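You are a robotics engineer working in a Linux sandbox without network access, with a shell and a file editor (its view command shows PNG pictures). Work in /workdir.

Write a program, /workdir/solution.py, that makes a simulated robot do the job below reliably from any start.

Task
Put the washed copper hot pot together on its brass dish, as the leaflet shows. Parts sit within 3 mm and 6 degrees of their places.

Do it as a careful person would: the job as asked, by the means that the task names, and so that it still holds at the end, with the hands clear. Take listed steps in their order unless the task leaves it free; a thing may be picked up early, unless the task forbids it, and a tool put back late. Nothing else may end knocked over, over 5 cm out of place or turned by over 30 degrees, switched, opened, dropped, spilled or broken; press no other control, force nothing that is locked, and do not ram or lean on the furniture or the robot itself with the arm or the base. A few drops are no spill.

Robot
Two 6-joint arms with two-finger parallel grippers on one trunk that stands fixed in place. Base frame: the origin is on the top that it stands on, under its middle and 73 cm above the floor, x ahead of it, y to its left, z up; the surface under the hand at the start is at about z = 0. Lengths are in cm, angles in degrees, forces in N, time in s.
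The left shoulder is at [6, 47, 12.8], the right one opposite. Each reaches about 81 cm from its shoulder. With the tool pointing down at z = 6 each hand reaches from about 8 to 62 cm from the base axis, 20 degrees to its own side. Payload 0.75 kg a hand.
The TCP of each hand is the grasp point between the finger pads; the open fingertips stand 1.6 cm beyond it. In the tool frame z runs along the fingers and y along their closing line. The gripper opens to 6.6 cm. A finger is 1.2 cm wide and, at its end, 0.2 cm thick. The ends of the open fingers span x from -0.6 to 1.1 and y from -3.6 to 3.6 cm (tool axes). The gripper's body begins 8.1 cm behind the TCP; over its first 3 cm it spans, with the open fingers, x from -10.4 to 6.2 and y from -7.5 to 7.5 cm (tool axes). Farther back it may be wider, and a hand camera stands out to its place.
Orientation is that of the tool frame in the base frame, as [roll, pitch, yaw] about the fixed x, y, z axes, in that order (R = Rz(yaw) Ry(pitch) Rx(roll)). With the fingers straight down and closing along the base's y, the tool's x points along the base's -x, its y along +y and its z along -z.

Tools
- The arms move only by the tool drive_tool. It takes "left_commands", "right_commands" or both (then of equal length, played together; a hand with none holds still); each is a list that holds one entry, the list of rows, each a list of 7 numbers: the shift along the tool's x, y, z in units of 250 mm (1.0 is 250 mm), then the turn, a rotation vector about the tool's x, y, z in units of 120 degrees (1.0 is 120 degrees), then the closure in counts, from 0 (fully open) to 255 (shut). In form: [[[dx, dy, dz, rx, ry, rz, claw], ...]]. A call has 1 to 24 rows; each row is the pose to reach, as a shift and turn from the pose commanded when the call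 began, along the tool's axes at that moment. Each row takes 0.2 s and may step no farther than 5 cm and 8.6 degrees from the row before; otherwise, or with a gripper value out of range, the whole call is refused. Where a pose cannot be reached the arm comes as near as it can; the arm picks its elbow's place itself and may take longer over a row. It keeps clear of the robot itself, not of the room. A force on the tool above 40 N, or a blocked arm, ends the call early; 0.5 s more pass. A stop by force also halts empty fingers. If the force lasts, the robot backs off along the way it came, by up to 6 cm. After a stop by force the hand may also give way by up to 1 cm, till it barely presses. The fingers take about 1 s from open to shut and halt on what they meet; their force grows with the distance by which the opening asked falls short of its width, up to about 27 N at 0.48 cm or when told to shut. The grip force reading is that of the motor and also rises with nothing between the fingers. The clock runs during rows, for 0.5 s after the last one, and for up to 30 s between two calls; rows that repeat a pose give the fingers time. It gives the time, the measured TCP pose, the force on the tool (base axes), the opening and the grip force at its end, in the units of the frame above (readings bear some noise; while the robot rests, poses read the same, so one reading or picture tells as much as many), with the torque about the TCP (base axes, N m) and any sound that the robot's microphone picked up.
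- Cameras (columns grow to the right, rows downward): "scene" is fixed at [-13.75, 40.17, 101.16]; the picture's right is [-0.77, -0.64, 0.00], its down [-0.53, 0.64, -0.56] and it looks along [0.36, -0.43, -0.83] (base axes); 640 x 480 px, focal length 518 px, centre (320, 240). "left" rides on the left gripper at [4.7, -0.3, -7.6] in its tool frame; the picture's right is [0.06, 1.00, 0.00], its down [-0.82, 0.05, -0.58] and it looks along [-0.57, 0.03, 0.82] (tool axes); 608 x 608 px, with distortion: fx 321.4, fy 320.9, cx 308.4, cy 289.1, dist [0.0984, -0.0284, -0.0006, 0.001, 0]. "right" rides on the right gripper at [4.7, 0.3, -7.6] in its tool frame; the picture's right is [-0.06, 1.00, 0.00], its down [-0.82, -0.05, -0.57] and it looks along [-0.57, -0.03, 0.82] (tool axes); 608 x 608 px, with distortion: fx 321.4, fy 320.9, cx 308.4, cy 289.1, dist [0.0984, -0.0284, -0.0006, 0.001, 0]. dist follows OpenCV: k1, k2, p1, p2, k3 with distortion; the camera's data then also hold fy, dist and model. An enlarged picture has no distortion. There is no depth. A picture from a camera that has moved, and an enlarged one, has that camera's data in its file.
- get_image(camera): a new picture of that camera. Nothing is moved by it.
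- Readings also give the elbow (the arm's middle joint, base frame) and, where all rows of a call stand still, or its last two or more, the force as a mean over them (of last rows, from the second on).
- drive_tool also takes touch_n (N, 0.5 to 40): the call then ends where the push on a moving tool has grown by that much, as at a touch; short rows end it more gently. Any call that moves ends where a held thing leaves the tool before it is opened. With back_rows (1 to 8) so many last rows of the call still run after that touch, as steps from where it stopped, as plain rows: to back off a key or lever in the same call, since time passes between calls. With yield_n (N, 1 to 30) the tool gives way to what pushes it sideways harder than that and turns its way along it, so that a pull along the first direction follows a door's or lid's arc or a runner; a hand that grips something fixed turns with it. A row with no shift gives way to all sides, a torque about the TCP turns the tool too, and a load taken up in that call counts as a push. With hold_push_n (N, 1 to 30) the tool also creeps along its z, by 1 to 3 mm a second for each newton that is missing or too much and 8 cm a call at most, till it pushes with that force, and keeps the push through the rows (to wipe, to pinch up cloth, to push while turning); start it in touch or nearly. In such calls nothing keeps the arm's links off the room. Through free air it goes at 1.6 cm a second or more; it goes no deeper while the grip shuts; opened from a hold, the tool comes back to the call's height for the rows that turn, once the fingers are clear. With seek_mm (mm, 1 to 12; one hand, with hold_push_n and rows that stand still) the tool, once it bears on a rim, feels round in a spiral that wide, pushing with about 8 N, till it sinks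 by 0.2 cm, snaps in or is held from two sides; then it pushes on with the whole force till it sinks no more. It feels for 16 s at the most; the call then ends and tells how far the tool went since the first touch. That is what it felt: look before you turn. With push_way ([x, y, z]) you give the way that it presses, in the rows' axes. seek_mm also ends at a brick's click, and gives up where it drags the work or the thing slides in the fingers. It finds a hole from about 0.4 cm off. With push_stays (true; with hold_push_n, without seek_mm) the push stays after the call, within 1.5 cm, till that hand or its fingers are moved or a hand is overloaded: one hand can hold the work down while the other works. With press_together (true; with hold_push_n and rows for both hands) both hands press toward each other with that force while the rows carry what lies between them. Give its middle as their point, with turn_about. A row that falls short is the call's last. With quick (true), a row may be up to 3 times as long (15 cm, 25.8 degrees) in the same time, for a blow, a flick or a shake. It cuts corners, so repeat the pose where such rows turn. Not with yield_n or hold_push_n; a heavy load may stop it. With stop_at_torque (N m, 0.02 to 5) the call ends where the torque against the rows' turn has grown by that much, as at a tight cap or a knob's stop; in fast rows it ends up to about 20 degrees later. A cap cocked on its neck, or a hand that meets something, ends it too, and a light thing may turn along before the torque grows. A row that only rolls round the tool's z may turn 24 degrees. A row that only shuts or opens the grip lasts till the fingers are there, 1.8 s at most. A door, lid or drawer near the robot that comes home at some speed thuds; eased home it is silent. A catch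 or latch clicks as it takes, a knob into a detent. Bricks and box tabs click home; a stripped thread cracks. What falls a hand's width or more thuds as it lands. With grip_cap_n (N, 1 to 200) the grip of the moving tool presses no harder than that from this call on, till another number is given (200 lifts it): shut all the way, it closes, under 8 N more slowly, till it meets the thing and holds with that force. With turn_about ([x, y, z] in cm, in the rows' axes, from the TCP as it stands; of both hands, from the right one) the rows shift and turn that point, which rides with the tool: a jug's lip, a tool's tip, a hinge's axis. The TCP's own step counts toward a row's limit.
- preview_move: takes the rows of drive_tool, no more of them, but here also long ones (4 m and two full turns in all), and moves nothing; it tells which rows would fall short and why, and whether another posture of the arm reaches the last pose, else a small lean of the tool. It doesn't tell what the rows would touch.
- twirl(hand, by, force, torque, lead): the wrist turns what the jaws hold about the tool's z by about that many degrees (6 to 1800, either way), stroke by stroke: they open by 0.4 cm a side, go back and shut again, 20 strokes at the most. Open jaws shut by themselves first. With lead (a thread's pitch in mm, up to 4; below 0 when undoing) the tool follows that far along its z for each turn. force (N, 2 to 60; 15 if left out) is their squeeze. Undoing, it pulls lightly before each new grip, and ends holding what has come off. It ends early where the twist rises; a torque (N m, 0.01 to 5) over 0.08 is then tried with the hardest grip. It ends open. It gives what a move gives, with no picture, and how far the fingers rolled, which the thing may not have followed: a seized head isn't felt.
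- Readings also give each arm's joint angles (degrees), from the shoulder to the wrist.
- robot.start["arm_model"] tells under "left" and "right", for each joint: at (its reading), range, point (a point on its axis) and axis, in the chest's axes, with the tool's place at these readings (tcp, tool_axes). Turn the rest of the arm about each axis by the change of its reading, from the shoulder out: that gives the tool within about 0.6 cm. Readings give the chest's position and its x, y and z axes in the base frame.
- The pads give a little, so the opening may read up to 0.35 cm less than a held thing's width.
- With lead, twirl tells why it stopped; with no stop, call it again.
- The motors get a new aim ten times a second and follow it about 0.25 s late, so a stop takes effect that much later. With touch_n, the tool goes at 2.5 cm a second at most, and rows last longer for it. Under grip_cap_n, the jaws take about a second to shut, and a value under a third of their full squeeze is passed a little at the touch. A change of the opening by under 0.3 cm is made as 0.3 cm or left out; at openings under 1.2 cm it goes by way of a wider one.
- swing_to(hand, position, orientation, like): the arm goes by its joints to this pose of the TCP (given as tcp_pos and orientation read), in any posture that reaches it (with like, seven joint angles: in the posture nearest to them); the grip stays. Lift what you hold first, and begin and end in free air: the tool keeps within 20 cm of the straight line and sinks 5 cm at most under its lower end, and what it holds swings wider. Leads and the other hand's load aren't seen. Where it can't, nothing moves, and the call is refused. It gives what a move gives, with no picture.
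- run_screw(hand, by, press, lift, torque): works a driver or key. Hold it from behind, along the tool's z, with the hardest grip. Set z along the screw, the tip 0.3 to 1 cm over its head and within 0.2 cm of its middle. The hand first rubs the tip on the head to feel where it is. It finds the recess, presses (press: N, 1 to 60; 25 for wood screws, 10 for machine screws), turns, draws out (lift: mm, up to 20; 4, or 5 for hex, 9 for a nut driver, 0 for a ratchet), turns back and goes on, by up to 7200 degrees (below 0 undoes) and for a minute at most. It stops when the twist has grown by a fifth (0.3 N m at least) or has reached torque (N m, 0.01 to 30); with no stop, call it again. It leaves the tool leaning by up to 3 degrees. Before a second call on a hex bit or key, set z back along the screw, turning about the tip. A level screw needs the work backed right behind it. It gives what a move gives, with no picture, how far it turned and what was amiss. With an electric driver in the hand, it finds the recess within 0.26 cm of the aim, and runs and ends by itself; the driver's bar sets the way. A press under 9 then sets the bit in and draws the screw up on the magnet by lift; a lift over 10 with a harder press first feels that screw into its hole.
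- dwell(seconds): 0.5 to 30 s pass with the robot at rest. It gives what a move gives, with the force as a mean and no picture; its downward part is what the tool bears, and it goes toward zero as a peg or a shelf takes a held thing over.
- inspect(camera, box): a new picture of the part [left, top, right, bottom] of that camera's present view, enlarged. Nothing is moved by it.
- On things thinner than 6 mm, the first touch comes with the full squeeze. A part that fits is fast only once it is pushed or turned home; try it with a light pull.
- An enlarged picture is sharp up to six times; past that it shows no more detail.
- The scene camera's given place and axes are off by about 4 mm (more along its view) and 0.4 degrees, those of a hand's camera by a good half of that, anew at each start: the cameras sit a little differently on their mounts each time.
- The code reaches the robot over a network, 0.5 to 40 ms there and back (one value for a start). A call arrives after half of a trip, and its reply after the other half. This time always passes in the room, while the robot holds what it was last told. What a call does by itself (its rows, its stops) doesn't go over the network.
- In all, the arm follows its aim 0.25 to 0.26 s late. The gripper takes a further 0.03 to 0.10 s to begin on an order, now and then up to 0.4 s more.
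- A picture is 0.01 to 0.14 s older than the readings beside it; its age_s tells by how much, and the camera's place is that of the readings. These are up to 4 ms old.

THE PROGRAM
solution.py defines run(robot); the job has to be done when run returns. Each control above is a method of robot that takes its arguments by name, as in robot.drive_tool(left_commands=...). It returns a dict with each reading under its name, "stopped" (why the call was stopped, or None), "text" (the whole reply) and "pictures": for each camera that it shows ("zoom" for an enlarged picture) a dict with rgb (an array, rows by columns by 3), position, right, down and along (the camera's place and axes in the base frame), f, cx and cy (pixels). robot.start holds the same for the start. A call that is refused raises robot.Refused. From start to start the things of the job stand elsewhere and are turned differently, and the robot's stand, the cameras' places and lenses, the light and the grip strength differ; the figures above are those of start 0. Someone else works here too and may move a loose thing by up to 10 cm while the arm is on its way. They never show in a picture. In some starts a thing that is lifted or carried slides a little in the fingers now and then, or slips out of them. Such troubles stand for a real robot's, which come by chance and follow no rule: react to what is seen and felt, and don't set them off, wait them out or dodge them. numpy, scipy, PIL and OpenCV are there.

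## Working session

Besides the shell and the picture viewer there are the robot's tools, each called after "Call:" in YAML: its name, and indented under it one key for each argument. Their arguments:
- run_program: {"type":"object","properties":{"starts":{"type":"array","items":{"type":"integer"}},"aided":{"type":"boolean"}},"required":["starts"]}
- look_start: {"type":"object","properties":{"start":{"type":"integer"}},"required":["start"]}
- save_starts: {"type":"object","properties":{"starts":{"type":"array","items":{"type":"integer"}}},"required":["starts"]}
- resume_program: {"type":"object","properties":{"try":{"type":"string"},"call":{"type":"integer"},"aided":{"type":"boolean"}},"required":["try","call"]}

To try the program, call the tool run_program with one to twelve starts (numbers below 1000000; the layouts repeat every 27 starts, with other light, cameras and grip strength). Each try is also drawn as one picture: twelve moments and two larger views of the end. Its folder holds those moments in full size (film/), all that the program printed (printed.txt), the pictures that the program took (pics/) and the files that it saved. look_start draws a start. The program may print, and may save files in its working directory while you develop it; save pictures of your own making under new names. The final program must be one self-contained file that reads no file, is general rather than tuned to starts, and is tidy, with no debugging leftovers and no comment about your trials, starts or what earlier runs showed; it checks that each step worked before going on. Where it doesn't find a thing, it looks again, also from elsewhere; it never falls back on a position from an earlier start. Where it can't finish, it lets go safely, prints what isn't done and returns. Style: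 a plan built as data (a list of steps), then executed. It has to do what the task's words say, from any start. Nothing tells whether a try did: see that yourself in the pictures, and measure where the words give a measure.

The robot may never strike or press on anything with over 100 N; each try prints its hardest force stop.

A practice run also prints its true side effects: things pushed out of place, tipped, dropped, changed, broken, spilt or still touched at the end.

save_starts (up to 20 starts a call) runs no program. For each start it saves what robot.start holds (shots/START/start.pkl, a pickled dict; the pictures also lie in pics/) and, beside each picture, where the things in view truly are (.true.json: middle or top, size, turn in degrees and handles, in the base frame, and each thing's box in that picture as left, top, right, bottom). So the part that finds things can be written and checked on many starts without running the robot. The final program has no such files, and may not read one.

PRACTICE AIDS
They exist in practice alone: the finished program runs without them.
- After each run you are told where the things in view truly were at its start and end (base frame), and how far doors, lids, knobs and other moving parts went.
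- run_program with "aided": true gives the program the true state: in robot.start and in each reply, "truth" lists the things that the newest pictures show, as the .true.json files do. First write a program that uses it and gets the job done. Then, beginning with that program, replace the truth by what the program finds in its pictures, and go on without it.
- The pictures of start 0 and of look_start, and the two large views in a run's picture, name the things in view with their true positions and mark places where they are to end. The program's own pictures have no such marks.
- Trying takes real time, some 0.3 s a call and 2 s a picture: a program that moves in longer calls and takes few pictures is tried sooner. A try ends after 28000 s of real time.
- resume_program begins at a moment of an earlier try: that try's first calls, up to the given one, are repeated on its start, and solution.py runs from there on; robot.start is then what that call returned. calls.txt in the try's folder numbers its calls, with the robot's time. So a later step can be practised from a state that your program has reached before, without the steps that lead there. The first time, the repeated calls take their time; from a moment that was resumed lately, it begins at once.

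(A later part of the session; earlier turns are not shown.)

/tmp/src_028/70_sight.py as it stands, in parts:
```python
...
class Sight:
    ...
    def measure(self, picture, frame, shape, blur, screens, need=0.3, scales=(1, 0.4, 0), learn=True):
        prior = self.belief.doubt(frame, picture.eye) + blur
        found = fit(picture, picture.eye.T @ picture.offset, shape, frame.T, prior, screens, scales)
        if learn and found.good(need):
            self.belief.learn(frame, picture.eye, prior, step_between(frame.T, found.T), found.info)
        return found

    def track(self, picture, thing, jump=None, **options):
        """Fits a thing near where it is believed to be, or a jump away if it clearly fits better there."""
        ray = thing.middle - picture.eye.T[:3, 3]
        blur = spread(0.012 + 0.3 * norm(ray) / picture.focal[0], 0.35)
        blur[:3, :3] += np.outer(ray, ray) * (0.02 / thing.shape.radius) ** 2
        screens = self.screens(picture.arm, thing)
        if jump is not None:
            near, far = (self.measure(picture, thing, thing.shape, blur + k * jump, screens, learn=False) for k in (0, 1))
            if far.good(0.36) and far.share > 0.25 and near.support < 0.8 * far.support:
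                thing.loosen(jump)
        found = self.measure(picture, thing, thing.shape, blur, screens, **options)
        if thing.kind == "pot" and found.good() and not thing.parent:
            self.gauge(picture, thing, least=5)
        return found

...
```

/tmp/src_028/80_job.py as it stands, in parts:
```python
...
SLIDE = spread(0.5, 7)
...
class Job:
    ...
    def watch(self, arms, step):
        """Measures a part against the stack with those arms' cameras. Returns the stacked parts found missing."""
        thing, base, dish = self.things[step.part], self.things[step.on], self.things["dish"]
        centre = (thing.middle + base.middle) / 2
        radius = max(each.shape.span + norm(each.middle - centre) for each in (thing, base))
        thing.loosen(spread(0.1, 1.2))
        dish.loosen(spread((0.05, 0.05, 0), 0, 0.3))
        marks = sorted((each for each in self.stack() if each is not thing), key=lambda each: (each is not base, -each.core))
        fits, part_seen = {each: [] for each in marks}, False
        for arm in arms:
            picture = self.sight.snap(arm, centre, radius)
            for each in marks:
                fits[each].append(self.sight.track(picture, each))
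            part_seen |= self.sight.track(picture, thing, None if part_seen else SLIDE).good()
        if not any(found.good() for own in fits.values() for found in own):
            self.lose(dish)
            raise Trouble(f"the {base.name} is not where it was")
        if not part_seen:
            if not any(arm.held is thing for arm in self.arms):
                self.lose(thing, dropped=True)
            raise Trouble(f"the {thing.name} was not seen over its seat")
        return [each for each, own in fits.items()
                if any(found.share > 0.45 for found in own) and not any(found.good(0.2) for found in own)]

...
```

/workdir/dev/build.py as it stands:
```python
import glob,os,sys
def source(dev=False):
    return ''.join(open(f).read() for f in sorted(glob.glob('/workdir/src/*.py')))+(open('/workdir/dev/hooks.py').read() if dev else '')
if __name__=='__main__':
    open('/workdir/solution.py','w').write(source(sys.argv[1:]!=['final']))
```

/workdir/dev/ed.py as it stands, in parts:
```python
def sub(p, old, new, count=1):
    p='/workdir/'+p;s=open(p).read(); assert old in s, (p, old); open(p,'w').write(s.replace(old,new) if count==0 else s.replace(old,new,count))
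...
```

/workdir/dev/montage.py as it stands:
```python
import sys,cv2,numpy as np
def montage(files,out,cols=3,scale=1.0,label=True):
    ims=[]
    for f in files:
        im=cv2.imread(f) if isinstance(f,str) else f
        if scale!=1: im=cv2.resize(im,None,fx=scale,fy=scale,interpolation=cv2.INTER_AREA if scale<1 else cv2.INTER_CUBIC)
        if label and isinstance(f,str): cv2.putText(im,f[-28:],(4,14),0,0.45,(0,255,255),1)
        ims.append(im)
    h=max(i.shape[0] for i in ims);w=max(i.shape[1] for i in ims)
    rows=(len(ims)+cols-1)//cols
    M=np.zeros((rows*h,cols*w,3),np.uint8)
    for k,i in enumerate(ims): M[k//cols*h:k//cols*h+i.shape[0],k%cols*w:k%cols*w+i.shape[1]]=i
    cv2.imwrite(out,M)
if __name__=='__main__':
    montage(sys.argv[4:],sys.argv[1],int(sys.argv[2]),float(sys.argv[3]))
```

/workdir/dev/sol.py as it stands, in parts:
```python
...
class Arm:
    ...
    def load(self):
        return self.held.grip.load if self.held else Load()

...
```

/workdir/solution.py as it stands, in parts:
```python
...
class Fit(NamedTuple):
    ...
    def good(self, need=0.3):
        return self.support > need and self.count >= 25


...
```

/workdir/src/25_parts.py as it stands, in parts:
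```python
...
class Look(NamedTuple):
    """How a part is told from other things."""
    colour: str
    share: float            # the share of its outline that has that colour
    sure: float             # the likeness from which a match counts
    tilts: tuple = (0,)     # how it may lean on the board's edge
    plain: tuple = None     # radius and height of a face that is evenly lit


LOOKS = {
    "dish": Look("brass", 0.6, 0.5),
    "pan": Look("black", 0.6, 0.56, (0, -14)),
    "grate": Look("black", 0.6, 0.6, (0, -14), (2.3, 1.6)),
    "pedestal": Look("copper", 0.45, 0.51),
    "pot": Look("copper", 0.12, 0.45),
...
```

```bash
cd /workdir; grep "fit [lr]" runs/02[3-8]*/log.txt | grep BAD | grep -v "start289" | awk '{k=5; if ($5 ~ /^[12]$/) k=6; split($(k+1),a,"/"); if (a[2]>=25 && a[3]>=0.45) print}' | sed 's/runs.//; s/.log.txt//; s/ \+/ /g' | cut -c1-150
```

```text
023_start208:[48] fit l pan BAD 0.27/452/0.9 step [ 0.06 -0.08 0.02] [-0.2 -0.4 0. ] chi 1.3 sd 0.08
023_start208:[64] fit r grate BAD 0.07/183/1.0 step [-0.18 0.03 -0.05] [-0.3 0.3 0.1] chi 0.9 sd 0.23 0.07 0.09
023_start208:[89] fit l pan BAD 0.30/363/0.8 step [-0. -0.07 0.04] [ 0.3 0.1 -0.2] chi 0.7 sd 0.18
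023_start211:[55] fit r pan BAD 0.28/454/0.9 step [ 0.02 -0.08 -0.08] [ 0.1 -0. -0. ] chi 1.3 sd 0.08
023_start211:[58] fit r pan BAD 0.25/453/0.9 step [ 0.04 -0.05 -0.09] [ 0.1 0.1 -0. ] chi 1.2 sd 0.09
023_start211:[62] fit r pan BAD 0.29/483/1.0 step [ 0.06 0.06 -0.05] [ 0.2 -0.1 1.3] chi 1.1 sd 0.11
023_start211:[89] fit r pan BAD 0.27/275/0.6 step [0.07 0.06 0.03] [-0. 0.1 -0.1] chi 0.7 sd 0.16
023_start211:[129] fit r grate BAD 0.26/141/0.6 step [-0.03 0.15 -0.04] [-0.1 -0.2 1.1] chi 1.3 sd 0.13
023_start212:[300] fit r pipe BAD 0.05/318/0.6 step [ 0.05 0.17 -0.21] [-0.4 0.3 0. ] chi 1.3 sd 0.23 0.05 0.06
023_start213:[217] fit l pipe BAD 0.23/118/1.0 step [-0.23 0.21 0.33] [-0.2 0.1 -0.1] chi 1.7 sd 0.50
023_start213:[219] fit l pipe BAD 0.22/109/1.0 step [-0.25 0.16 0.34] [-0.2 0.1 -0.2] chi 1.7 sd 0.47
023_start214:[336] fit l damper BAD 0.25/95/1.0 step [0.01 0.15 0.23] [0.2 0.4 0.2] chi 0.7 sd 0.51
023_start216:[35] fit r pan BAD 0.30/455/0.9 step [0.03 0.2 0.05] [ 0.1 -0. -0. ] chi 2.2 sd 0.08
023_start216:[38] fit l pan BAD 0.19/219/0.5 step [ 0.06 -0. 0.01] [ 1.2 -1.7 0. ] chi 1.6 sd 0.19 0.19 0.30
023_start216:[39] fit r pan BAD 0.21/454/0.9 step [0.11 0.3 0.13] [ 2.8 -0.6 -0. ] chi 3.3 sd 0.13 0.21 0.28
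023_start216:[102] fit r grate BAD 0.13/147/0.9 step [ 0.07 -0.05 -0.09] [ 0.1 0.2 -0. ] chi 1.3 sd 0.13
023_start216:[110] fit r grate BAD 0.12/154/0.9 step [-0.07 0.12 0.06] [ 0.1 -0.4 -0. ] chi 1.6 sd 0.12
023_start216:[113] fit r grate BAD 0.18/149/0.9 step [ 0.01 0.03 -0.11] [-0.1 0.1 0. ] chi 0.9 sd 0.12
023_start216:[117] fit r grate BAD 0.17/171/1.0 step [ 0.02 0.09 -0.04] [-0.1 0.2 0. ] chi 0.9 sd 0.12
023_start217:[57] fit r pan BAD 0.27/446/0.9 step [ 0.01 0.03 -0.04] [ 0.4 -0.3 -0. ] chi 1.0 sd 0.08
023_start217:[131] fit r grate BAD 0.28/147/0.6 step [ 0. 0.21 -0.01] [-0.3 -0.1 0.8] chi 1.9 sd 0.13
024_start208:[48] fit l pan BAD 0.30/452/0.9 step [ 0.03 -0.05 0.02] [-0.3 -0.3 0. ] chi 1.0 sd 0.08
024_start208:[81] fit l pan BAD 0.29/244/0.5 step [ 0.04 -0.02 -0.03] [-0. 0. 0.] chi 1.1 sd 0.12
024_start214:[85] fit l pan BAD 0.25/215/0.5 step [ 0.02 -0. -0.03] [-0. 0.1 0. ] chi 0.7 sd 0.12
024_start217:[42] fit r pan BAD 0.25/453/0.9 step [ 0.02 0.02 -0.05] [ 0.8 -0.5 -0. ] chi 1.8 sd 0.08
024_start217:[48] fit r pan BAD 0.26/453/0.9 step [ 0.02 0.01 -0.1 ] [ 1. -0.5 -0.1] chi 2.2 sd 0.09
024_start217:[52] fit r pan BAD 0.23/448/0.9 step [ 0.02 0.04 -0.06] [ 0.7 -0.7 -0. ] chi 1.9 sd 0.09
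024_start217:[56] fit r pan BAD 0.23/450/0.9 step [-0.04 -0.09 -0.08] [ 0.7 -0.5 -0. ] chi 1.9 sd 0.10
024_start217:[60] fit r pan BAD 0.27/448/0.9 step [-0. -0.1 -0.17] [ 1.3 -0.7 -0. ] chi 3.1 sd 0.10
024_start217:[63] fit r pan BAD 0.27/448/0.9 step [-0.03 -0.04 -0.05] [-0.2 0.3 0. ] chi 0.9 sd 0.10
024_start217:[66] fit r pan BAD 0.29/447/0.9 step [-0. 0.04 -0.03] [ 0.1 -0.1 -0. ] chi 0.6 sd 0.10
024_start217:[97] fit r pan BAD 0.27/251/0.5 step [-0.05 -0.04 0.2 ] [-0. 0.5 -0. ] chi 1.5 sd 0.16
024_start218:[90] fit l pan BAD 0.29/219/0.5 step [-0.02 0.16 0.02] [-0.3 0.1 -0.2] chi 2.0 sd 0.13
024_start218:[214] fit l damper BAD 0.28/43/0.5 step [ 0.25 0.35 -0.79] [0.2 0.1 0.2] chi 1.7 sd 0.50
024_start219:[136] fit r pot BAD 0.04/405/0.8 step [-0.04 -0.06 -0.02] [-0.1 -0.3 -0. ] chi 0.3 sd 0.30 0.04 0.04
024_start220:[86] fit r pan BAD 0.28/220/0.5 step [ 0.05 0.1 -0.21] [0.1 0. 0. ] chi 1.2 sd 0.19
024_start220:[435] fit l pipe BAD 0.01/630/1.0 step [0.24 0.03 0.1 ] [0.4 0.7 0.1] chi 1.4 sd 0.23 0.01 0.08
024_start221:[166] fit r lid 2 BAD 0.27/177/1.0 step [ 0.03 -0.01 -0.07] [-0.1 0. -0.1] chi 0.6 sd 0.20
025_start222:[30] fit r pan BAD 0.30/455/0.9 step [-0.14 0.05 -0.04] [ 0.4 -0.8 0. ] chi 2.1 sd 0.11
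025_start222:[74] fit l pan BAD 0.30/251/0.6 step [-0.01 0.01 -0.05] [-0.2 -0.1 0. ] chi 1.7 sd 0.12
025_start223:[79] fit r pan BAD 0.27/315/0.7 step [ 0.01 -0.03 -0.17] [-0. 0. -0.] chi 1.0 sd 0.18
025_start223:[116] fit l pedestal BAD 0.02/643/0.9 step [ 0.04 -0.17 -0.05] [ 0.9 0.6 -0.1] chi 1.1 sd 0.21 0.02 0.03
025_start223:[323] fit r lid 2 BAD 0.22/108/0.6 step [ 0.03 -0.03 -0.04] [ 0.4 -0.1 0.4] chi 1.8 sd 0.06
025_start224:[152] fit r pot BAD 0.03/442/0.9 step [ 0.02 -0.1 -0.07] [0.7 0.9 0. ] chi 0.9 sd 0.27 0.03 0.05
025_start226:[118] fit l damper BAD 0.30/129/1.0 step [-0.02 0.07 0.06] [-0. 0.1 0. ] chi 0.4 sd 0.37
025_start228:[31] fit l pan BAD 0.30/447/0.9 step [ 0.06 -0.22 -0.04] [-0. -0.1 0. ] chi 1.8 sd 0.12
025_start228:[40] fit l pan BAD 0.29/447/0.9 step [ 0.02 -0.16 -0.03] [ 0.2 0.2 -0. ] chi 1.8 sd 0.11
025_start228:[44] fit l pan BAD 0.22/448/0.9 step [ 0.03 -0.11 -0.04] [ 0.1 0.1 -0. ] chi 1.1 sd 0.11
025_start228:[48] fit l pan BAD 0.30/483/1.0 step [ 0.03 -0.14 -0.02] [-0. -0.2 0.9] chi 1.4 sd 0.11
025_start228:[267] fit l damper BAD 0.29/110/1.0 step [-0.01 -0.05 -0.06] [0.2 0.1 0. ] chi 0.4 sd 0.36
025_start229:[85] fit l pan BAD 0.27/212/0.5 step [ 0.02 -0.02 0.01] [ 0.3 0.2 -0.1] chi 1.1 sd 0.13
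025_start229:[93] fit l pan BAD 0.29/236/0.5 step [ 0.04 -0.01 -0.07] [-0.2 -0.1 -0. ] chi 1.4 sd 0.12
025_start229:[305] fit l pipe BAD 0.29/139/0.7 step [ 0.29 -0.43 -0.36] [0.2 0.1 0.2] chi 1.1 sd 0.51
025_start230:[102] fit l pipe BAD 0.27/94/0.5 step [0. 0.07 0.01] [-0.1 0. -0.2] chi 0.3 sd 0.32
025_start230:[180] fit l pipe BAD 0.26/138/1.0 step [-0.16 -0.03 0.22] [-0.2 0.1 0. ] chi 1.4 sd 0.42
025_start230:[183] fit l damper BAD 0.29/109/1.0 step [ 0. -0.03 -0.08] [ 0.1 0.2 -0.3] chi 0.3 sd 0.41
025_start230:[183] fit l pipe BAD 0.28/149/1.0 step [-0.12 0.14 0.31] [-0.2 0. -0.2] chi 0.8 sd 0.50
025_start230:[204] fit l pipe BAD 0.25/148/1.0 step [-0.09 0.14 0.24] [-0.1 0. -0.2] chi 1.4 sd 0.39
025_start230:[245] fit l pipe BAD 0.24/132/1.0 step [-0.06 0.13 0.1 ] [-0.1 -0. 0. ] chi 0.8 sd 0.42
025_start230:[248] fit l pipe BAD 0.27/127/1.0 step [-0.03 0.13 0.05] [-0.1 -0. -0. ] chi 0.5 sd 0.40
025_start231:[79] fit l pan BAD 0.29/211/0.5 step [ 0.04 0.03 -0.03] [-0.1 -0.1 0.1] chi 1.0 sd 0.13
026_start233:[390] fit r damper BAD 0.01/201/1.0 step [-0.1 -0. 0.14] [-0.1 -0.1 0. ] chi 0.4 sd 0.41 0.01 0.01
026_start234:[42] fit r pan BAD 0.28/450/0.9 step [ 0.02 0.07 -0.01] [ 0.1 -0.2 -0. ] chi 0.8 sd 0.08
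026_start234:[50] fit r pan BAD 0.30/429/0.9 step [ 0.01 0.04 -0.02] [-0.2 0.1 0. ] chi 0.6 sd 0.08
026_start235:[47] fit l pan BAD 0.29/451/0.9 step [-0.04 -0.1 -0.07] [-0.5 0.1 -0.1] chi 2.5 sd 0.08
026_start235:[53] fit l pan BAD 0.29/452/0.9 step [-0.05 -0.11 -0.05] [-0.6 0.2 -0. ] chi 2.6 sd 0.09
026_start235:[56] fit l pan BAD 0.23/452/0.9 step [-0.05 -0.09 -0.01] [-0.1 0.2 -0.1] chi 2.0 sd 0.10
026_start235:[84] fit r pan BAD 0.24/323/0.7 step [ 0.05 0.06 -0.19] [-0.1 0. 0.1] chi 1.2 sd 0.18
026_start235:[152] fit r pot BAD 0.04/302/0.7 step [-0.05 -0.09 0.18] [-0.9 0.2 -0. ] chi 0.9 sd 0.28 0.04 0.06
026_start236:[248] fit l damper BAD 0.26/129/1.0 step [ 0.05 0.05 -0.24] [-1.4 0.3 -0.2] chi 1.0 sd 0.39
026_start237:[60] fit r grate BAD 0.01/171/1.0 step [-0.17 -0.04 0.07] [ 0. -0.2 -0. ] chi 0.9 sd 0.24 0.01 0.09
026_start239:[74] fit l pan BAD 0.18/255/0.5 step [ 0.17 0.06 -0.2 ] [0. 0. 0.] chi 1.5 sd 0.17
026_start240:[207] fit l pipe BAD 0.26/67/0.5 step [-0.11 -0.03 0.22] [-0.1 0.1 -0. ] chi 1.1 sd 0.49
026_start240:[232] fit l pipe BAD 0.24/118/1.0 step [-0.17 -0.05 0.17] [-0.1 0.1 -0.1] chi 1.1 sd 0.49
026_start240:[235] fit l pedestal BAD 0.26/118/0.6 step [-0.04 -0.04 0.02] [ 0. -0. 0.1] chi 0.6 sd 0.18
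028_start235:[67] fit r grate BAD 0.11/183/1.0 step [-0.1 0.02 -0.03] [-0.2 -0.7 -0.1] chi 0.6 sd 0.23 0.11 0.10
028_start235:[92] fit r pan BAD 0.24/307/0.6 step [-0.01 0.02 -0.17] [-0.1 0.1 0.1] chi 1.0 sd 0.17
028_start235:[384] fit r pipe BAD 0.29/110/0.8 step [-0.07 -0.01 0.01] [-0. -0.1 0. ] chi 0.6 sd 0.34
028_start250:[51] fit r pan BAD 0.28/208/0.5 step [ 0.03 -0.01 -0.05] [-2.2 -1.6 -0. ] chi 2.1 sd 0.17 0.28 0.33
028_start250:[54] fit r pan BAD 0.30/217/0.5 step [ 0.12 0.05 -0.06] [-0.7 -0.5 -0. ] chi 0.9 sd 0.19 0.30 0.30
028_start250:[100] fit r pan BAD 0.21/299/0.6 step [ 0.03 0.06 -0.24] [-0.2 0.2 -0.1] chi 1.5 sd 0.18
028_start250:[171] fit r lid 2 BAD 0.29/113/0.5 step [-0.02 -0.19 -0.26] [-0.3 0. 0.1] chi 1.3 sd 0.26
028_start255:[40] fit l pan BAD 0.30/451/0.9 step [ 0.06 -0.08 -0.03] [-0.2 -0.1 0. ] chi 1.0 sd 0.11
028_start255:[50] fit l pan BAD 0.26/451/0.9 step [ 0.05 -0.08 -0.02] [-0.2 -0.4 0. ] chi 1.3 sd 0.08
028_start255:[54] fit l pan BAD 0.30/482/1.0 step [ 0.04 -0.05 -0.07] [-0.1 -0. -0. ] chi 0.9 sd 0.11
028_start255:[91] fit l pan BAD 0.27/210/0.5 step [ 0.02 0.05 -0. ] [-0.1 0.1 0. ] chi 0.9 sd 0.11
028_start282:[57] fit r grate BAD 0.07/186/1.0 step [-0.26 -0.06 -0.07] [-0.7 0.3 0.1] chi 1.1 sd 0.26 0.07 0.08
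```

```bash
cd /workdir; cat > /tmp/e.py <<'E'
import sys; sys.path.insert(0,'/workdir/dev')
from ed import *
sub('src/25_parts.py','''    plain: tuple = None     # radius and height of a face that is evenly lit
''','''    plain: tuple = None     # radius and height of a face that is evenly lit
    faint: float = 0.3      # the least support that its edges find in the shade of a hand
''')
sub('src/25_parts.py','Look("black", 0.6, 0.56, (0, -14)),','Look("black", 0.6, 0.56, (0, -14), faint=0.19),')
sub('src/25_parts.py','(2.3, 1.6)),','(2.3, 1.6), faint=0.23),')
sub('src/70_sight.py','def track(self, picture, thing, jump=None, **options):','def track(self, picture, thing, jump=None, need=0.3, **options):')
sub('src/70_sight.py','far.good(0.36)','far.good(1.2 * need)')
sub('src/70_sight.py','found = self.measure(picture, thing, thing.shape, blur, screens, **options)','found = self.measure(picture, thing, thing.shape, blur, screens, need, **options)')
sub('src/80_job.py','''        fits, part_seen = {each: [] for each in marks}, False
''','''        fits, part_seen, need = {each: [] for each in marks}, False, LOOKS[thing.kind].faint
''')
sub('src/80_job.py','None if part_seen else SLIDE).good()','None if part_seen else SLIDE, need).good(need)')
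sub('src/80_job.py','found.good(0.2) for','found.good(0.15) for')
E
python3 /tmp/e.py; python3 dev/build.py; python3 -c "import ast;ast.parse(open('solution.py').read())"; cat dev/sum.sh
```

```text
#!/bin/bash
# brief view of runs
for d in "$@"; do echo "== $d"; grep "TROUBLE\|SETDOWN\|Error" $d/log.txt | cut -c1-170; done
```

Call:
run_program:
  starts: [289,282,304,320,316,302,307,309]

```text
start 289: the program ran to its end; ended at 1029 s after 501 calls; force stops 0; side effects: none; picture: runs/031_start289/film.png
truly, at the start (base frame, cm): brass dish middle [29.1, 12.4, 1.7], turned 2.0 degrees; ash pan middle [22.8, -4.8, 2.1], turned -99.0 degrees; charcoal grate middle [20.6, -18.7, 1.6], turned -30.0 degrees; copper pedestal middle [47.5, 15.7, 3.8], turned 78.0 degrees; copper pot middle [40.7, -35.4, 5.8], turned -88.0 degrees; half lid middle [46.3, 30.6, 2.3], turned -38.0 degrees; half lid middle [18.3, 33.0, 2.3], turned -24.0 degrees; chimney pipe middle [27.0, -30.0, 4.1], turned -69.0 degrees; damper middle [25.8, -43.4, 2.4], turned 56.0 degrees; white prep board middle [35.5, -1.3, 0.4], turned -90.0 degrees; hot pot leaflet middle [66.9, -2.6, 13.3], turned -89.0 degrees
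truly, at the end (base frame, cm): brass dish middle [29.2, 12.2, 1.7], turned 2.0 degrees; ash pan middle [29.2, 12.2, 2.7], turned -107.0 degrees; copper pedestal middle [29.2, 12.1, 4.4], turned 61.0 degrees; copper pot middle [29.3, 12.1, 11.6], turned 28.0 degrees; half lid middle [31.2, 8.1, 13.3], turned -153.0 degrees; half lid middle [27.2, 15.9, 13.3], turned 27.0 degrees; chimney pipe middle [29.3, 12.1, 17.7], turned -135.0 degrees; damper middle [29.3, 12.2, 21.8], turned -142.0 degrees
Setback: the pan was not seen over its seat.
Setback: the lid 2 is not where it was.
The hot pot stands assembled on its dish.
calls 501 pics 185 wall 881 cpu 71 clock 1028.8

start 282: the program ran to its end; ended at 886 s after 434 calls; force stops 0; side effects: none; picture: runs/031_start282/film.png
truly, at the start (base frame, cm): brass dish middle [40.3, 9.9, 1.7], turned 156.0 degrees; ash pan middle [21.3, 16.0, 2.1], turned -153.0 degrees; charcoal grate middle [22.5, -31.9, 1.6], turned -44.0 degrees; copper pedestal middle [39.2, 27.2, 3.8], turned 1.0 degrees; copper pot middle [38.9, -28.3, 5.8], turned -90.0 degrees; half lid middle [42.1, 47.8, 2.3], turned -49.0 degrees; half lid middle [14.6, 30.5, 2.0], turned 95.0 degrees; chimney pipe middle [19.9, -18.3, 4.1], turned 88.0 degrees; damper middle [16.5, -9.7, 2.1], turned -114.0 degrees; white prep board middle [35.0, 6.7, 0.4], turned -89.0 degrees; hot pot leaflet middle [65.8, 3.9, 13.3], turned -91.0 degrees
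truly, at the end (base frame, cm): brass dish middle [40.4, 9.8, 1.7], turned 156.0 degrees; ash pan middle [40.4, 9.9, 2.7], turned -138.0 degrees; copper pedestal middle [40.3, 9.8, 4.4], turned 9.0 degrees; copper pot middle [40.3, 9.7, 11.6], turned -95.0 degrees; half lid middle [35.9, 10.1, 13.3], turned 86.0 degrees; half lid middle [44.7, 9.4, 13.3], turned -95.0 degrees; chimney pipe middle [40.2, 9.6, 17.7], turned 114.0 degrees; damper middle [40.1, 9.6, 21.8], turned -75.0 degrees
Setback: the pot is not where it was.
The hot pot stands assembled on its dish.
calls 434 pics 154 wall 720 cpu 63 clock 886.0

start 304: the program ran to its end; ended at 797 s after 390 calls; force stops 0; side effects: none; picture: runs/031_start304/film.png
truly, at the start (base frame, cm): brass dish middle [41.6, 8.0, 1.7], turned 13.0 degrees; ash pan middle [16.6, 8.3, 1.8], turned 17.0 degrees; charcoal grate middle [18.1, -28.3, 1.6], turned 97.0 degrees; copper pedestal middle [46.7, 25.0, 3.8], turned -49.0 degrees; copper pot middle [42.9, -18.4, 5.8], turned 79.0 degrees; half lid middle [47.2, 44.6, 2.3], turned -30.0 degrees; half lid middle [17.1, 26.0, 2.2], turned -40.0 degrees; chimney pipe middle [12.9, -5.3, 3.3], turned -70.0 degrees; damper middle [6.0, -13.8, 1.6], turned 47.0 degrees; white prep board middle [35.5, 9.0, 0.4], turned -90.0 degrees; hot pot leaflet middle [66.1, 6.2, 13.3], turned -91.0 degrees
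truly, at the end (base frame, cm): brass dish middle [41.6, 8.0, 1.7], turned 13.0 degrees; ash pan middle [41.5, 8.0, 2.7], turned 139.0 degrees; copper pedestal middle [41.7, 7.9, 4.4], turned -80.0 degrees; copper pot middle [41.7, 7.8, 11.6], turned -148.0 degrees; half lid middle [44.0, 4.1, 13.3], turned -147.0 degrees; half lid middle [39.3, 11.6, 13.3], turned 32.0 degrees; chimney pipe middle [41.6, 7.8, 17.7], turned -22.0 degrees; damper middle [41.5, 7.9, 21.8], turned 124.0 degrees
The hot pot stands assembled on its dish.
calls 390 pics 138 wall 681 cpu 58 clock 796.9

start 320: the program ran to its end; ended at 917 s after 452 calls; force stops 0; side effects: none; picture: runs/031_start320/film.png
truly, at the start (base frame, cm): brass dish middle [44.8, 3.6, 1.7], turned -88.0 degrees; ash pan middle [19.2, 29.9, 2.1], turned -62.0 degrees; charcoal grate middle [24.9, 13.4, 1.6], turned 145.0 degrees; copper pedestal middle [30.2, 0.8, 3.8], turned -170.0 degrees; copper pot middle [41.0, -23.5, 5.8], turned 95.0 degrees; half lid middle [48.7, 47.2, 2.3], turned -53.0 degrees; half lid middle [26.1, 45.5, 2.3], turned -1.0 degrees; chimney pipe middle [12.8, -24.3, 3.3], turned 100.0 degrees; damper middle [19.4, -34.6, 2.4], turned -134.0 degrees; white prep board middle [36.0, 6.2, 0.4], turned -90.0 degrees; hot pot leaflet middle [66.3, 9.2, 13.3], turned -90.0 degrees
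truly, at the end (base frame, cm): brass dish middle [44.9, 3.5, 1.7], turned -88.0 degrees; copper pedestal middle [44.7, 3.5, 4.4], turned -153.0 degrees; copper pot middle [44.7, 3.4, 11.6], turned 123.0 degrees; half lid middle [48.3, 5.7, 13.3], turned -57.0 degrees; half lid middle [41.0, 0.9, 13.3], turned 123.0 degrees; chimney pipe middle [44.8, 3.4, 17.7], turned 173.0 degrees; damper middle [44.7, 3.4, 21.8], turned -26.0 degrees
The hot pot stands assembled on its dish.
calls 452 pics 164 wall 810 cpu 60 clock 917.3

start 316: the program ran to its end; ended at 751 s after 369 calls; force stops 0; side effects: none; picture: runs/031_start316/film.png
truly, at the start (base frame, cm): brass dish middle [29.1, 12.4, 1.7], turned 2.0 degrees; ash pan middle [22.8, -4.8, 2.1], turned -99.0 degrees; charcoal grate middle [20.6, -18.7, 1.6], turned -30.0 degrees; copper pedestal middle [47.5, 15.7, 3.8], turned 78.0 degrees; copper pot middle [40.7, -35.4, 5.8], turned -88.0 degrees; half lid middle [46.3, 30.6, 2.3], turned -38.0 degrees; half lid middle [18.3, 33.0, 2.3], turned -24.0 degrees; chimney pipe middle [27.0, -30.0, 4.1], turned -69.0 degrees; damper middle [25.8, -43.4, 2.4], turned 56.0 degrees; white prep board middle [35.5, -1.3, 0.4], turned -90.0 degrees; hot pot leaflet middle [66.9, -2.6, 13.3], turned -89.0 degrees
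truly, at the end (base frame, cm): brass dish middle [29.1, 12.4, 1.7], turned 2.0 degrees; copper pedestal middle [29.2, 12.3, 4.4], turned 67.0 degrees; copper pot middle [29.2, 12.2, 11.6], turned 22.0 degrees; half lid middle [30.7, 8.1, 13.3], turned -159.0 degrees; half lid middle [27.5, 16.4, 13.3], turned 22.0 degrees; chimney pipe middle [29.1, 12.4, 17.7], turned -138.0 degrees; damper middle [29.1, 12.4, 21.8], turned -148.0 degrees
The hot pot stands assembled on its dish.
calls 369 pics 130 wall 617 cpu 54 clock 750.5

start 302: the program ran to its end; ended at 836 s after 412 calls; force stops 0; side effects: none; picture: runs/031_start302/film.png
truly, at the start (base frame, cm): brass dish middle [35.5, 9.1, 1.7], turned -118.0 degrees; ash pan middle [11.6, 13.6, 1.3], turned -5.0 degrees; charcoal grate middle [15.0, -29.9, 1.2], turned 85.0 degrees; copper pedestal middle [29.8, 28.7, 3.8], turned 11.0 degrees; copper pot middle [38.9, -16.8, 5.8], turned -90.0 degrees; half lid middle [47.9, 46.9, 2.3], turned 174.0 degrees; half lid middle [23.1, 50.9, 2.3], turned 79.0 degrees; chimney pipe middle [24.5, -29.3, 4.1], turned -179.0 degrees; damper middle [20.2, -13.6, 2.4], turned -92.0 degrees; white prep board middle [34.5, 8.8, 0.4], turned -90.0 degrees; hot pot leaflet middle [65.0, 8.5, 13.3], turned -88.0 degrees
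truly, at the end (base frame, cm): brass dish middle [35.5, 9.0, 1.7], turned -118.0 degrees; ash pan middle [35.5, 9.1, 2.7], turned 26.0 degrees; copper pedestal middle [35.6, 9.1, 4.4], turned 0.0 degrees; copper pot middle [35.6, 9.0, 11.6], turned -148.0 degrees; half lid middle [37.8, 5.3, 13.3], turned -148.0 degrees; half lid middle [33.2, 12.7, 13.3], turned 32.0 degrees; chimney pipe middle [35.5, 9.0, 17.7], turned -71.0 degrees; damper middle [35.5, 8.9, 21.8], turned -119.0 degrees
Setback: the pot cannot be brought to its seat in this grip.
Setback: the damper left the fingers.
The hot pot stands assembled on its dish.
calls 412 pics 151 wall 685 cpu 63 clock 835.5

start 307: the program ran to its end; ended at 1150 s after 530 calls; force stops 0; side effects: none; picture: runs/031_start307/film.png
truly, at the start (base frame, cm): brass dish middle [34.6, 7.8, 1.7], turned 76.0 degrees; charcoal grate middle [19.8, -6.9, 1.6], turned 173.0 degrees; copper pedestal middle [46.6, 29.1, 3.8], turned -14.0 degrees; copper pot middle [39.3, -28.5, 5.8], turned 66.0 degrees; half lid middle [35.1, 50.4, 2.3], turned 24.0 degrees; half lid middle [23.8, 36.5, 2.3], turned -4.0 degrees; chimney pipe middle [12.8, -26.4, 3.7], turned -42.0 degrees; damper middle [17.4, -37.9, 2.1], turned -63.0 degrees; white prep board middle [33.4, 9.1, 0.4], turned -91.0 degrees; hot pot leaflet middle [64.2, 2.4, 13.3], turned -93.0 degrees
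truly, at the end (base frame, cm): brass dish middle [34.6, 7.8, 1.7], turned 76.0 degrees; ash pan middle [34.6, 7.8, 2.7], turned -124.0 degrees; copper pedestal middle [34.6, 7.9, 4.4], turned -45.0 degrees; copper pot middle [34.6, 7.8, 11.6], turned 178.0 degrees; half lid middle [34.5, 3.4, 13.3], turned 178.0 degrees; half lid middle [34.8, 12.1, 13.3], turned -2.0 degrees; chimney pipe middle [34.6, 7.7, 17.7], turned -163.0 degrees; damper middle [17.4, -37.9, 2.1], turned -63.0 degrees
Setback: the pot left the fingers.
Setback: the pot left the fingers.
Setback: the damper is not where it was.
Setback: the damper is not where it was.
Setback: the damper is not where it was.
Setback: the damper is not where it was.
Setback: the damper is not where it was.
Setback: the damper is not where it was.
Setback: the damper is not where it was.
Not done: the damper is not on the pipe.
calls 530 pics 200 wall 888 cpu 119 clock 1150.2

start 309: the program ran to its end; ended at 887 s after 433 calls; force stops 0; side effects: none; picture: runs/031_start309/film.png
truly, at the start (base frame, cm): brass dish middle [40.3, 9.9, 1.7], turned 156.0 degrees; ash pan middle [21.3, 16.0, 2.1], turned -153.0 degrees; charcoal grate middle [22.5, -31.9, 1.6], turned -44.0 degrees; copper pedestal middle [39.2, 27.2, 3.8], turned 1.0 degrees; copper pot middle [38.9, -28.3, 5.8], turned -90.0 degrees; half lid middle [42.1, 47.8, 2.3], turned -49.0 degrees; half lid middle [14.6, 30.5, 2.0], turned 95.0 degrees; chimney pipe middle [19.9, -18.3, 4.1], turned 88.0 degrees; damper middle [16.5, -9.7, 2.1], turned -114.0 degrees; white prep board middle [35.0, 6.7, 0.4], turned -89.0 degrees; hot pot leaflet middle [65.8, 3.9, 13.3], turned -91.0 degrees
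truly, at the end (base frame, cm): brass dish middle [40.3, 9.9, 1.7], turned 156.0 degrees; ash pan middle [40.3, 9.9, 2.7], turned -145.0 degrees; copper pedestal middle [40.4, 9.8, 4.4], turned -18.0 degrees; copper pot middle [40.3, 9.8, 11.6], turned -93.0 degrees; half lid middle [44.7, 9.4, 13.3], turned -93.0 degrees; half lid middle [35.8, 10.0, 13.3], turned 87.0 degrees; chimney pipe middle [40.4, 9.8, 17.7], turned 114.0 degrees; damper middle [40.4, 9.7, 21.8], turned -73.0 degrees
Setback: the lid 1 is not where it was.
The hot pot stands assembled on its dish.
calls 433 pics 154 wall 757 cpu 70 clock 887.3
```

```bash
cd /workdir; grep -n "damper" runs/031_start307/log.txt | grep -v "fit [lr]" | sed 's/ \+/ /g' | cut -c1-190 | head -50; grep -v "fit \|match\|handle yaw\|settle\|grip\|route" runs/031_start307/log.txt | sed 's/ \+/ /g' | awk '/PICK damper/{f=1} f' | head -30 | cut -c1-170
```

```text
17:[6] match damper 0.6 False [(0.43, [17.0, -36.0, 1.0])]
18:[6] match damper 0.6 False [(0.4, [17.0, -37.0, 1.0])]
32:[6] overlook left [30. 38. 0.] lost ['dish', 'pedestal', 'damper']
41:[8] overlook right [ 30. -38. 0.] lost ['dish', 'damper']
47:[11] overlook left [22. 10. 0.] lost ['dish', 'damper']
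58:[14] match damper 0.6 False [(0.41, [34.0, 8.0, 1.0])]
59:[14] overlook right [ 22. -10. 0.] lost ['damper']
69:[17] match damper 0.6 False [(0.42, [34.0, 8.0, 1.0])]
70:[17] overlook left [42. 18. 0.] lost ['damper']
76:[20] match damper 0.6 False [(0.52, [34.0, 8.0, 1.0])]
77:[20] overlook right [ 42. -18. 0.] lost ['damper']
84:[23] match damper 0.6 False [(0.37, [32.0, 1.0, 1.0]), (0.41, [36.0, 1.0, 1.0])]
85:[23] overlook left [14. 28. 0.] lost ['damper']
97:[26] match damper 0.6 False [(0.41, [34.0, 8.0, 0.0])]
98:[26] overlook right [ 14. -28. 0.] lost ['damper']
111:[29] match damper 0.6 False [(0.55, [17.0, -37.0, 1.0]), (0.4, [34.0, 7.0, 0.0]), (0.36, [35.0, 6.0, 1.0])]
113:[29] ADOPT damper right [ 16.54 -37.11 2.34] tilt 33
171:[64] fit s damper BAD 0.17/112/0.9 step [ 0.01 0.15 -0.03] [0.1 0.4 0. ] chi 0.5 sd 1.03
177:[64] fit s damper BAD 0.18/105/0.9 step [ 0.03 0.13 -0.05] [0.1 0.6 0.1] chi 0.6 sd 1.03
287:[112] fit s damper BAD 0.16/112/0.9 step [ 0.03 0.12 -0.09] [0.1 0.5 0.1] chi 0.6 sd 1.03
292:[112] fit s damper BAD 0.16/105/0.9 step [ 0.03 0.14 -0.08] [0.2 0.4 0.2] chi 0.6 sd 1.03
360:[150] fit s damper BAD 0.16/112/0.9 step [-0.01 0.2 -0.03] [0.2 0.5 0.1] chi 0.6 sd 1.03
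365:[150] fit s damper BAD 0.15/106/0.9 step [-0.01 0.23 -0.04] [ 0.1 0.2 -0.1] chi 0.7 sd 1.03
406:[170] fit s damper BAD 0.16/113/0.9 step [ 0. 0.18 -0.04] [0.1 0.5 0.1] chi 0.6 sd 1.03
409:[170] fit s damper BAD 0.18/105/0.9 step [ 0.01 0.24 -0.02] [ 0. 0.6 -0.1] chi 0.8 sd 1.03
447:[190] fit s damper BAD 0.15/112/0.9 step [ 0.02 0.16 -0.06] [ 0.1 0.4 -0. ] chi 0.6 sd 1.03
450:[190] fit s damper BAD 0.18/105/0.9 step [ 0.07 0.07 -0.12] [0.1 0.6 0.2] chi 0.7 sd 1.03
514:[231] fit s damper BAD 0.16/113/0.9 step [ 0.03 0.12 -0.1 ] [0.2 0.6 0.2] chi 0.6 sd 1.03
517:[231] fit s damper BAD 0.17/105/0.9 step [ 0.05 0.07 -0.11] [0.2 0.4 0.3] chi 0.5 sd 1.03
594:[275] fit s damper BAD 0.16/113/0.9 step [ 0.03 0.13 -0.09] [0.1 0.6 0.1] chi 0.6 sd 1.03
597:[275] fit s damper BAD 0.16/105/0.9 step [ 0.01 0.15 -0.07] [0.2 0.4 0.2] chi 0.6 sd 1.03
677:[327] fit s damper BAD 0.16/112/0.9 step [ 0.03 0.16 -0.08] [0.1 0.4 0.1] chi 0.7 sd 1.03
680:[327] fit s damper BAD 0.17/105/0.9 step [ 0.05 0.1 -0.11] [0.2 0.6 0.2] chi 0.7 sd 1.03
761:[374] fit s damper BAD 0.17/130/1.0 step [ 0.06 0.07 -0.14] [0.2 0.7 0.4] chi 0.7 sd 1.03
763:[374] fit s damper BAD 0.19/122/1.0 step [ 0.13 -0.09 -0.22] [0.2 0.9 0.5] chi 0.8 sd 1.03
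766:[374] PICK damper right lean -40 [ 17.43 -37.58 0.97] tilt 33 q [ 62. 8. 131. -13. 72. -136.] t 766.1
770:[378] TROUBLE in pick the damper is not where it was
781:[385] match damper 0.6 False [(0.46, [17.0, -36.0, 1.0])]
782:[385] match damper 0.6 False [(0.44, [17.0, -37.0, 1.0])]
783:[385] overlook right [ 16.61 -37.28 0. ] lost ['damper']
792:[387] match damper 0.6 False [(0.64, [17.0, -38.0, 1.0])]
794:[387] ADOPT damper right [ 16.17 -37.82 2.56] tilt 36
795:[387] PICK damper right lean -50 [ 17.12 -37.8 1.27] tilt 36 q [ 62. 5. 133. -13. 72. -143.] t 794.8
799:[390] TROUBLE in pick the damper is not where it was
810:[397] match damper 0.6 False [(0.46, [17.0, -36.0, 1.0])]
811:[397] match damper 0.6 False [(0.46, [17.0, -37.0, 1.0])]
812:[397] overlook right [ 16.17 -37.82 0. ] lost ['damper']
821:[399] match damper 0.6 False [(0.49, [17.0, -38.0, 1.0])]
822:[399] overlook left [ 16.17 -37.82 0. ] lost ['damper']
826:[403] overlook left [30. 38. 0.] lost ['damper']
[374] PICK damper right lean -40 [ 17.43 -37.58 0.97] tilt 33 q [ 62. 8. 131. -13. 72. -136.] t 766.1
[378] TROUBLE in pick the damper is not where it was
[378] RECOVER
[378] SURVEY
[385] overlook right [ 16.61 -37.28 0. ] lost ['damper']
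[387] ADOPT damper right [ 16.17 -37.82 2.56] tilt 36
[387] PICK damper right lean -50 [ 17.12 -37.8 1.27] tilt 36 q [ 62. 5. 133. -13. 72. -143.] t 794.8
[390] TROUBLE in pick the damper is not where it was
[390] RECOVER
[390] SURVEY
[397] overlook right [ 16.17 -37.82 0. ] lost ['damper']
[399] overlook left [ 16.17 -37.82 0. ] lost ['damper']
[403] overlook left [30. 38. 0.] lost ['damper']
[406] overlook right [ 30. -38. 0.] lost ['damper']
[409] overlook left [22. 10. 0.] lost ['damper']
[412] overlook right [ 22. -10. 0.] lost ['damper']
[415] ADOPT damper right [30.78 26.54 2.84] tilt 19
[415] PICK damper left lean -20 [30.35 26.83 1.33] tilt 19 q [-29. 19. 107. -20. 60. 59.] t 867.7
[418] TROUBLE in pick the damper is not where it was
[418] RECOVER
[418] SURVEY
[423] overlook left [30.78 26.54 0. ] lost ['damper']
[425] overlook right [30.78 26.54 0. ] lost ['damper']
[429] overlook left [30. 38. 0.] lost ['damper']
[433] overlook right [ 30. -38. 0.] lost ['damper']
[436] overlook left [22. 10. 0.] lost ['damper']
[439] overlook right [ 22. -10. 0.] lost ['damper']
[442] ADOPT damper right [30.77 26.78 2.71] tilt 20
[442] PICK damper left lean -20 [30.32 27.08 1.21] tilt 20 q [-40. 16. 111. 1. 52. -20.] t 934.9
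[445] TROUBLE in pick the damper is not where it was
```

```bash
cd /workdir; awk -F'[][]' '($2>=374 && $2<=390) || ($2>=413 && $2<=418)' runs/031_start307/log.txt | sed 's/ \+/ /g' | grep "damper\|route" | cut -c1-170; ls runs/031_start307/v | grep "^0029\|^037[4-9]\|^038[6-9]\|^039\|^041[58]"; cd runs/031_start307/v; python3 ../../../dev/montage.py /tmp/m.png 3 0.8 0029* 0378* 0387* 0390* 0415* 0418*
```

```text
[374] fit s damper BAD 0.17/130/1.0 step [ 0.06 0.07 -0.14] [0.2 0.7 0.4] chi 0.7 sd 1.03
[374] fit s damper BAD 0.19/122/1.0 step [ 0.13 -0.09 -0.22] [0.2 0.9 0.5] chi 0.8 sd 1.03
[374] PICK damper right lean -40 [ 17.43 -37.58 0.97] tilt 33 q [ 62. 8. 131. -13. 72. -136.] t 766.1
[374] route right 51 to [ 16.73 -30.2 12.75] zmax 25.9 q [ 67. 6. 111. -10. 94. -136.]
[378] fit r damper BAD 0.13/195/1.0 step [ 0.15 -0.05 0.15] [-1.2 0.9 -2.1] chi 1.2 sd 0.34 0.13 0.17
[378] TROUBLE in pick the damper is not where it was
[378] route right 50 to [ 27. -47. 25.81] zmax 25.8 q [ -0. -16. 99. -1. 96. 2.]
[385] match damper 0.6 False [(0.46, [17.0, -36.0, 1.0])]
[385] match damper 0.6 False [(0.44, [17.0, -37.0, 1.0])]
[385] overlook right [ 16.61 -37.28 0. ] lost ['damper']
[385] route right 13 to [ 10.58 -42.75 24.59] zmax 25.6 q [ 41. -54. 117. -1. 104. -3.]
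[387] match damper 0.6 False [(0.64, [17.0, -38.0, 1.0])]
[387] fit r damper OK 0.52/141/1.0 step [ 0.03 -0.02 0.06] [ 0. -2.4 -0.1] chi 0.4 sd 6.55
[387] ADOPT damper right [ 16.17 -37.82 2.56] tilt 36
[387] PICK damper right lean -50 [ 17.12 -37.8 1.27] tilt 36 q [ 62. 5. 133. -13. 72. -143.] t 794.8
[387] route right 43 to [ 16.09 -31.11 12.96] zmax 24.7 q [ 67. 3. 113. -10. 93. -143.]
[390] fit r damper BAD 0.12/244/1.0 step [-0.09 0.01 0.05] [-1.2 -2.4 -1. ] chi 1.1 sd 0.34 0.12 0.17
[390] TROUBLE in pick the damper is not where it was
[390] route right 52 to [ 27. -47. 25.81] zmax 25.8 q [ -0. -16. 99. -1. 96. 2.]
[413] route right 19 to [ 17.09 -21.26 22.8 ] zmax 25.8 q [ 67. -18. 109. -1. 66. -1.]
[415] match damper 0.6 True [(0.47, [28.0, 11.0, 3.0]), (0.5, [28.0, 11.0, 3.0]), (0.64, [30.0, 27.0, 1.0]), (0.53, [31.0, 28.0, 1.0]), (0.48, [39.0, 6.0, 3.0]), (0.5, [3
[415] fit r damper OK 0.56/73/0.8 step [ 0.12 0.35 -0.11] [ 1.7 -1.6 -2.2] chi 0.5 sd 6.55
[415] ADOPT damper right [30.78 26.54 2.84] tilt 19
[415] PICK damper left lean -20 [30.35 26.83 1.33] tilt 19 q [-29. 19. 107. -20. 60. 59.] t 867.7
[415] route right 19 to [ 27. -47. 25.81] zmax 25.8 q [ -0. -16. 99. -1. 96. 2.]
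[416] route left 21 to [33.98 28.22 13.42] zmax 25.4 q [-24. 14. 95. -17. 78. 59.]
[418] fit l damper BAD 0.01/216/1.0 step [ 0.17 0.36 -0.16] [0.3 0.5 0.1] chi 0.5 sd 0.70 0.01 0.02
[418] TROUBLE in pick the damper is not where it was
[418] route left 21 to [27. 47. 25.81] zmax 25.8 q [ 2. -17. 100. -3. 96. 0.]
0029_survey_r.jpg
0374_survey_s.jpg
0378_pickdamper_r.jpg
0387_survey_r.jpg
0390_pickdamper_r.jpg
0397_survey_s.jpg
0399_survey_r.jpg
0415_survey_r.jpg
0418_pickdamper_l.jpg
```

View /tmp/m.png

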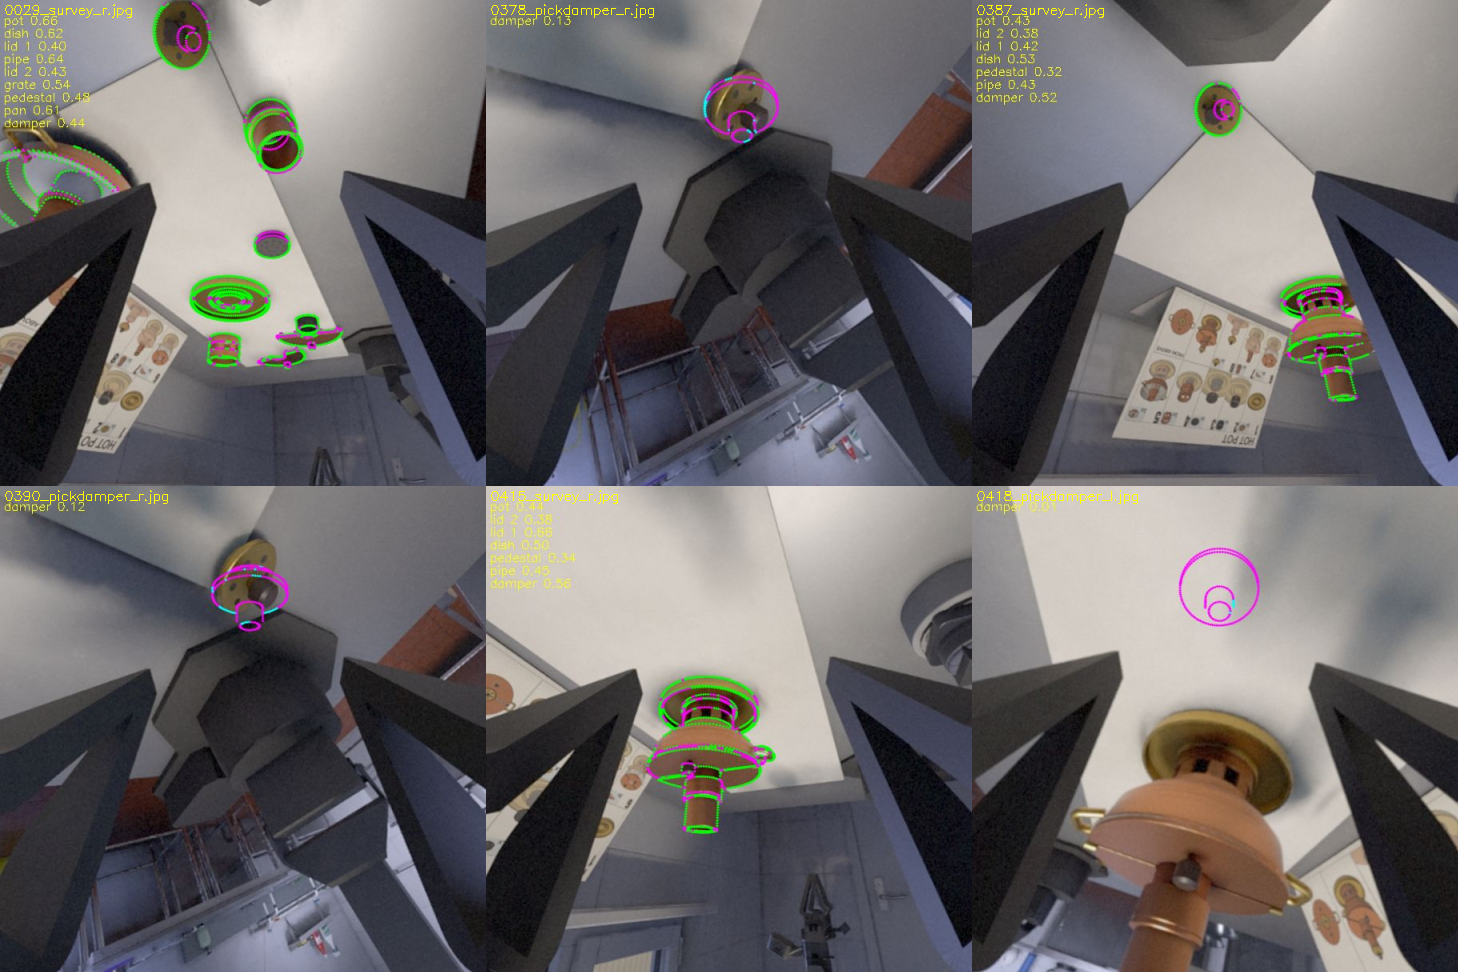

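```bash
cd /workdir; cat dev/tools.py | cut -c1-220; ls runs/031_start307/pics | sed -n '1,4p;$p'; python3 - <<'E'
import pickle
A=pickle.load(open('dev/truth.pkl','rb'))
for s in range(27):
    print(s,[(t['name'].split()[-1],t['tilt']) for t in A[s] if t['tilt'] and 'leaflet' not in t['name']], end='; ')
print([t for t in A[10] if 'damper' in t['name']])
E
```

```text
import sys,pickle,json,glob,time; sys.path.insert(0,'/workdir/dev')
import build; open('/workdir/dev/sol.py','w').write(build.source())
from sol import *
from montage import montage
np.set_printoptions(precision=2,suppress=True,linewidth=170)
def key(n): return n.split()[-1]
def truthpose(t):
    n=key(t['name']);R=about(2,t['yaw']);c=np.array(t['centre'])
    if t['tilt']: R=about(1,-t['tilt'])@R
    return pose(R,c-R@[0,4.4 if n=='lid' else 0,dict(dish=1.8,pan=2.6,grate=1.6,pedestal=6,pot=10,lid=3,pipe=6.6,damper=3.2)[n]/2])
def draw(pic,items,scale=1,img=None,gain=True):
    im=pic.rgb[:,:,::-1].copy() if img is None else img
    if gain: im=(255*(im/255.)**.65).astype(np.uint8)
    im=cv2.resize(im,None,fx=scale,fy=scale,interpolation=cv2.INTER_CUBIC)
    for it in items:
        cam,shape,T=it[:3];sc=it[3] if len(it)>3 else ()
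        px,n,m,_=outline(pic,cam,shape,T,sc)
        if not len(px): continue
        st,ex=pic.peaks(px,n,4);w=pull(st,ex,m,np.zeros(6),1.)[0]
        for p,k in zip(px,w): cv2.circle(im,tuple(np.rint(((p+.5)*scale-.5)*8).astype(int)),8,(0,255,0) if k>.3 else (255,0,255),-1,cv2.LINE_AA,3)
    return im
def loadpic(f):
    d=json.load(open(f[:-4]+'.json'));d['rgb']=cv2.imread(f)[:,:,::-1];return Picture(d)
000_left.json
000_left.png
000_right.json
000_right.png
583_left.png
0 []; 1 []; 2 [('damper', 19)]; 3 [('pan', 16), ('grate', 15), ('pipe', 13)]; 4 [('pipe', 11)]; 5 [('grate', 13)]; 6 [('pan', 16), ('damper', 20)]; 7 [('pan', 13), ('lid', 5)]; 8 [('pan', 13)]; 9 [('pan', 15), ('grate', 16), ('damper', 25)]; 10 [('pipe', 9), ('damper', 22)]; 11 [('pipe', 9)]; 12 [('lid', 8), ('damper', 20)]; 13 [('grate', 1), ('pipe', 16)]; 14 [('damper', 20)]; 15 [('damper', 21)]; 16 []; 17 [('damper', 22)]; 18 [('damper', 31)]; 19 [('lid', 1)]; 20 [('lid', 10)]; 21 [('damper', 20)]; 22 []; 23 []; 24 []; 25 [('pan', 15), ('pipe', 13), ('damper', 16)]; 26 [('grate', 18)]; [{'name': 'damper', 'centre': [17.4, -37.9, 2.1], 'size': [5.0, 5.0, 3.2], 'yaw': -63.0, 'tilt': 22, 'foot_top_z': [-0.6, 4.8], 'box': [503, 430, 540, 469]}]
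```

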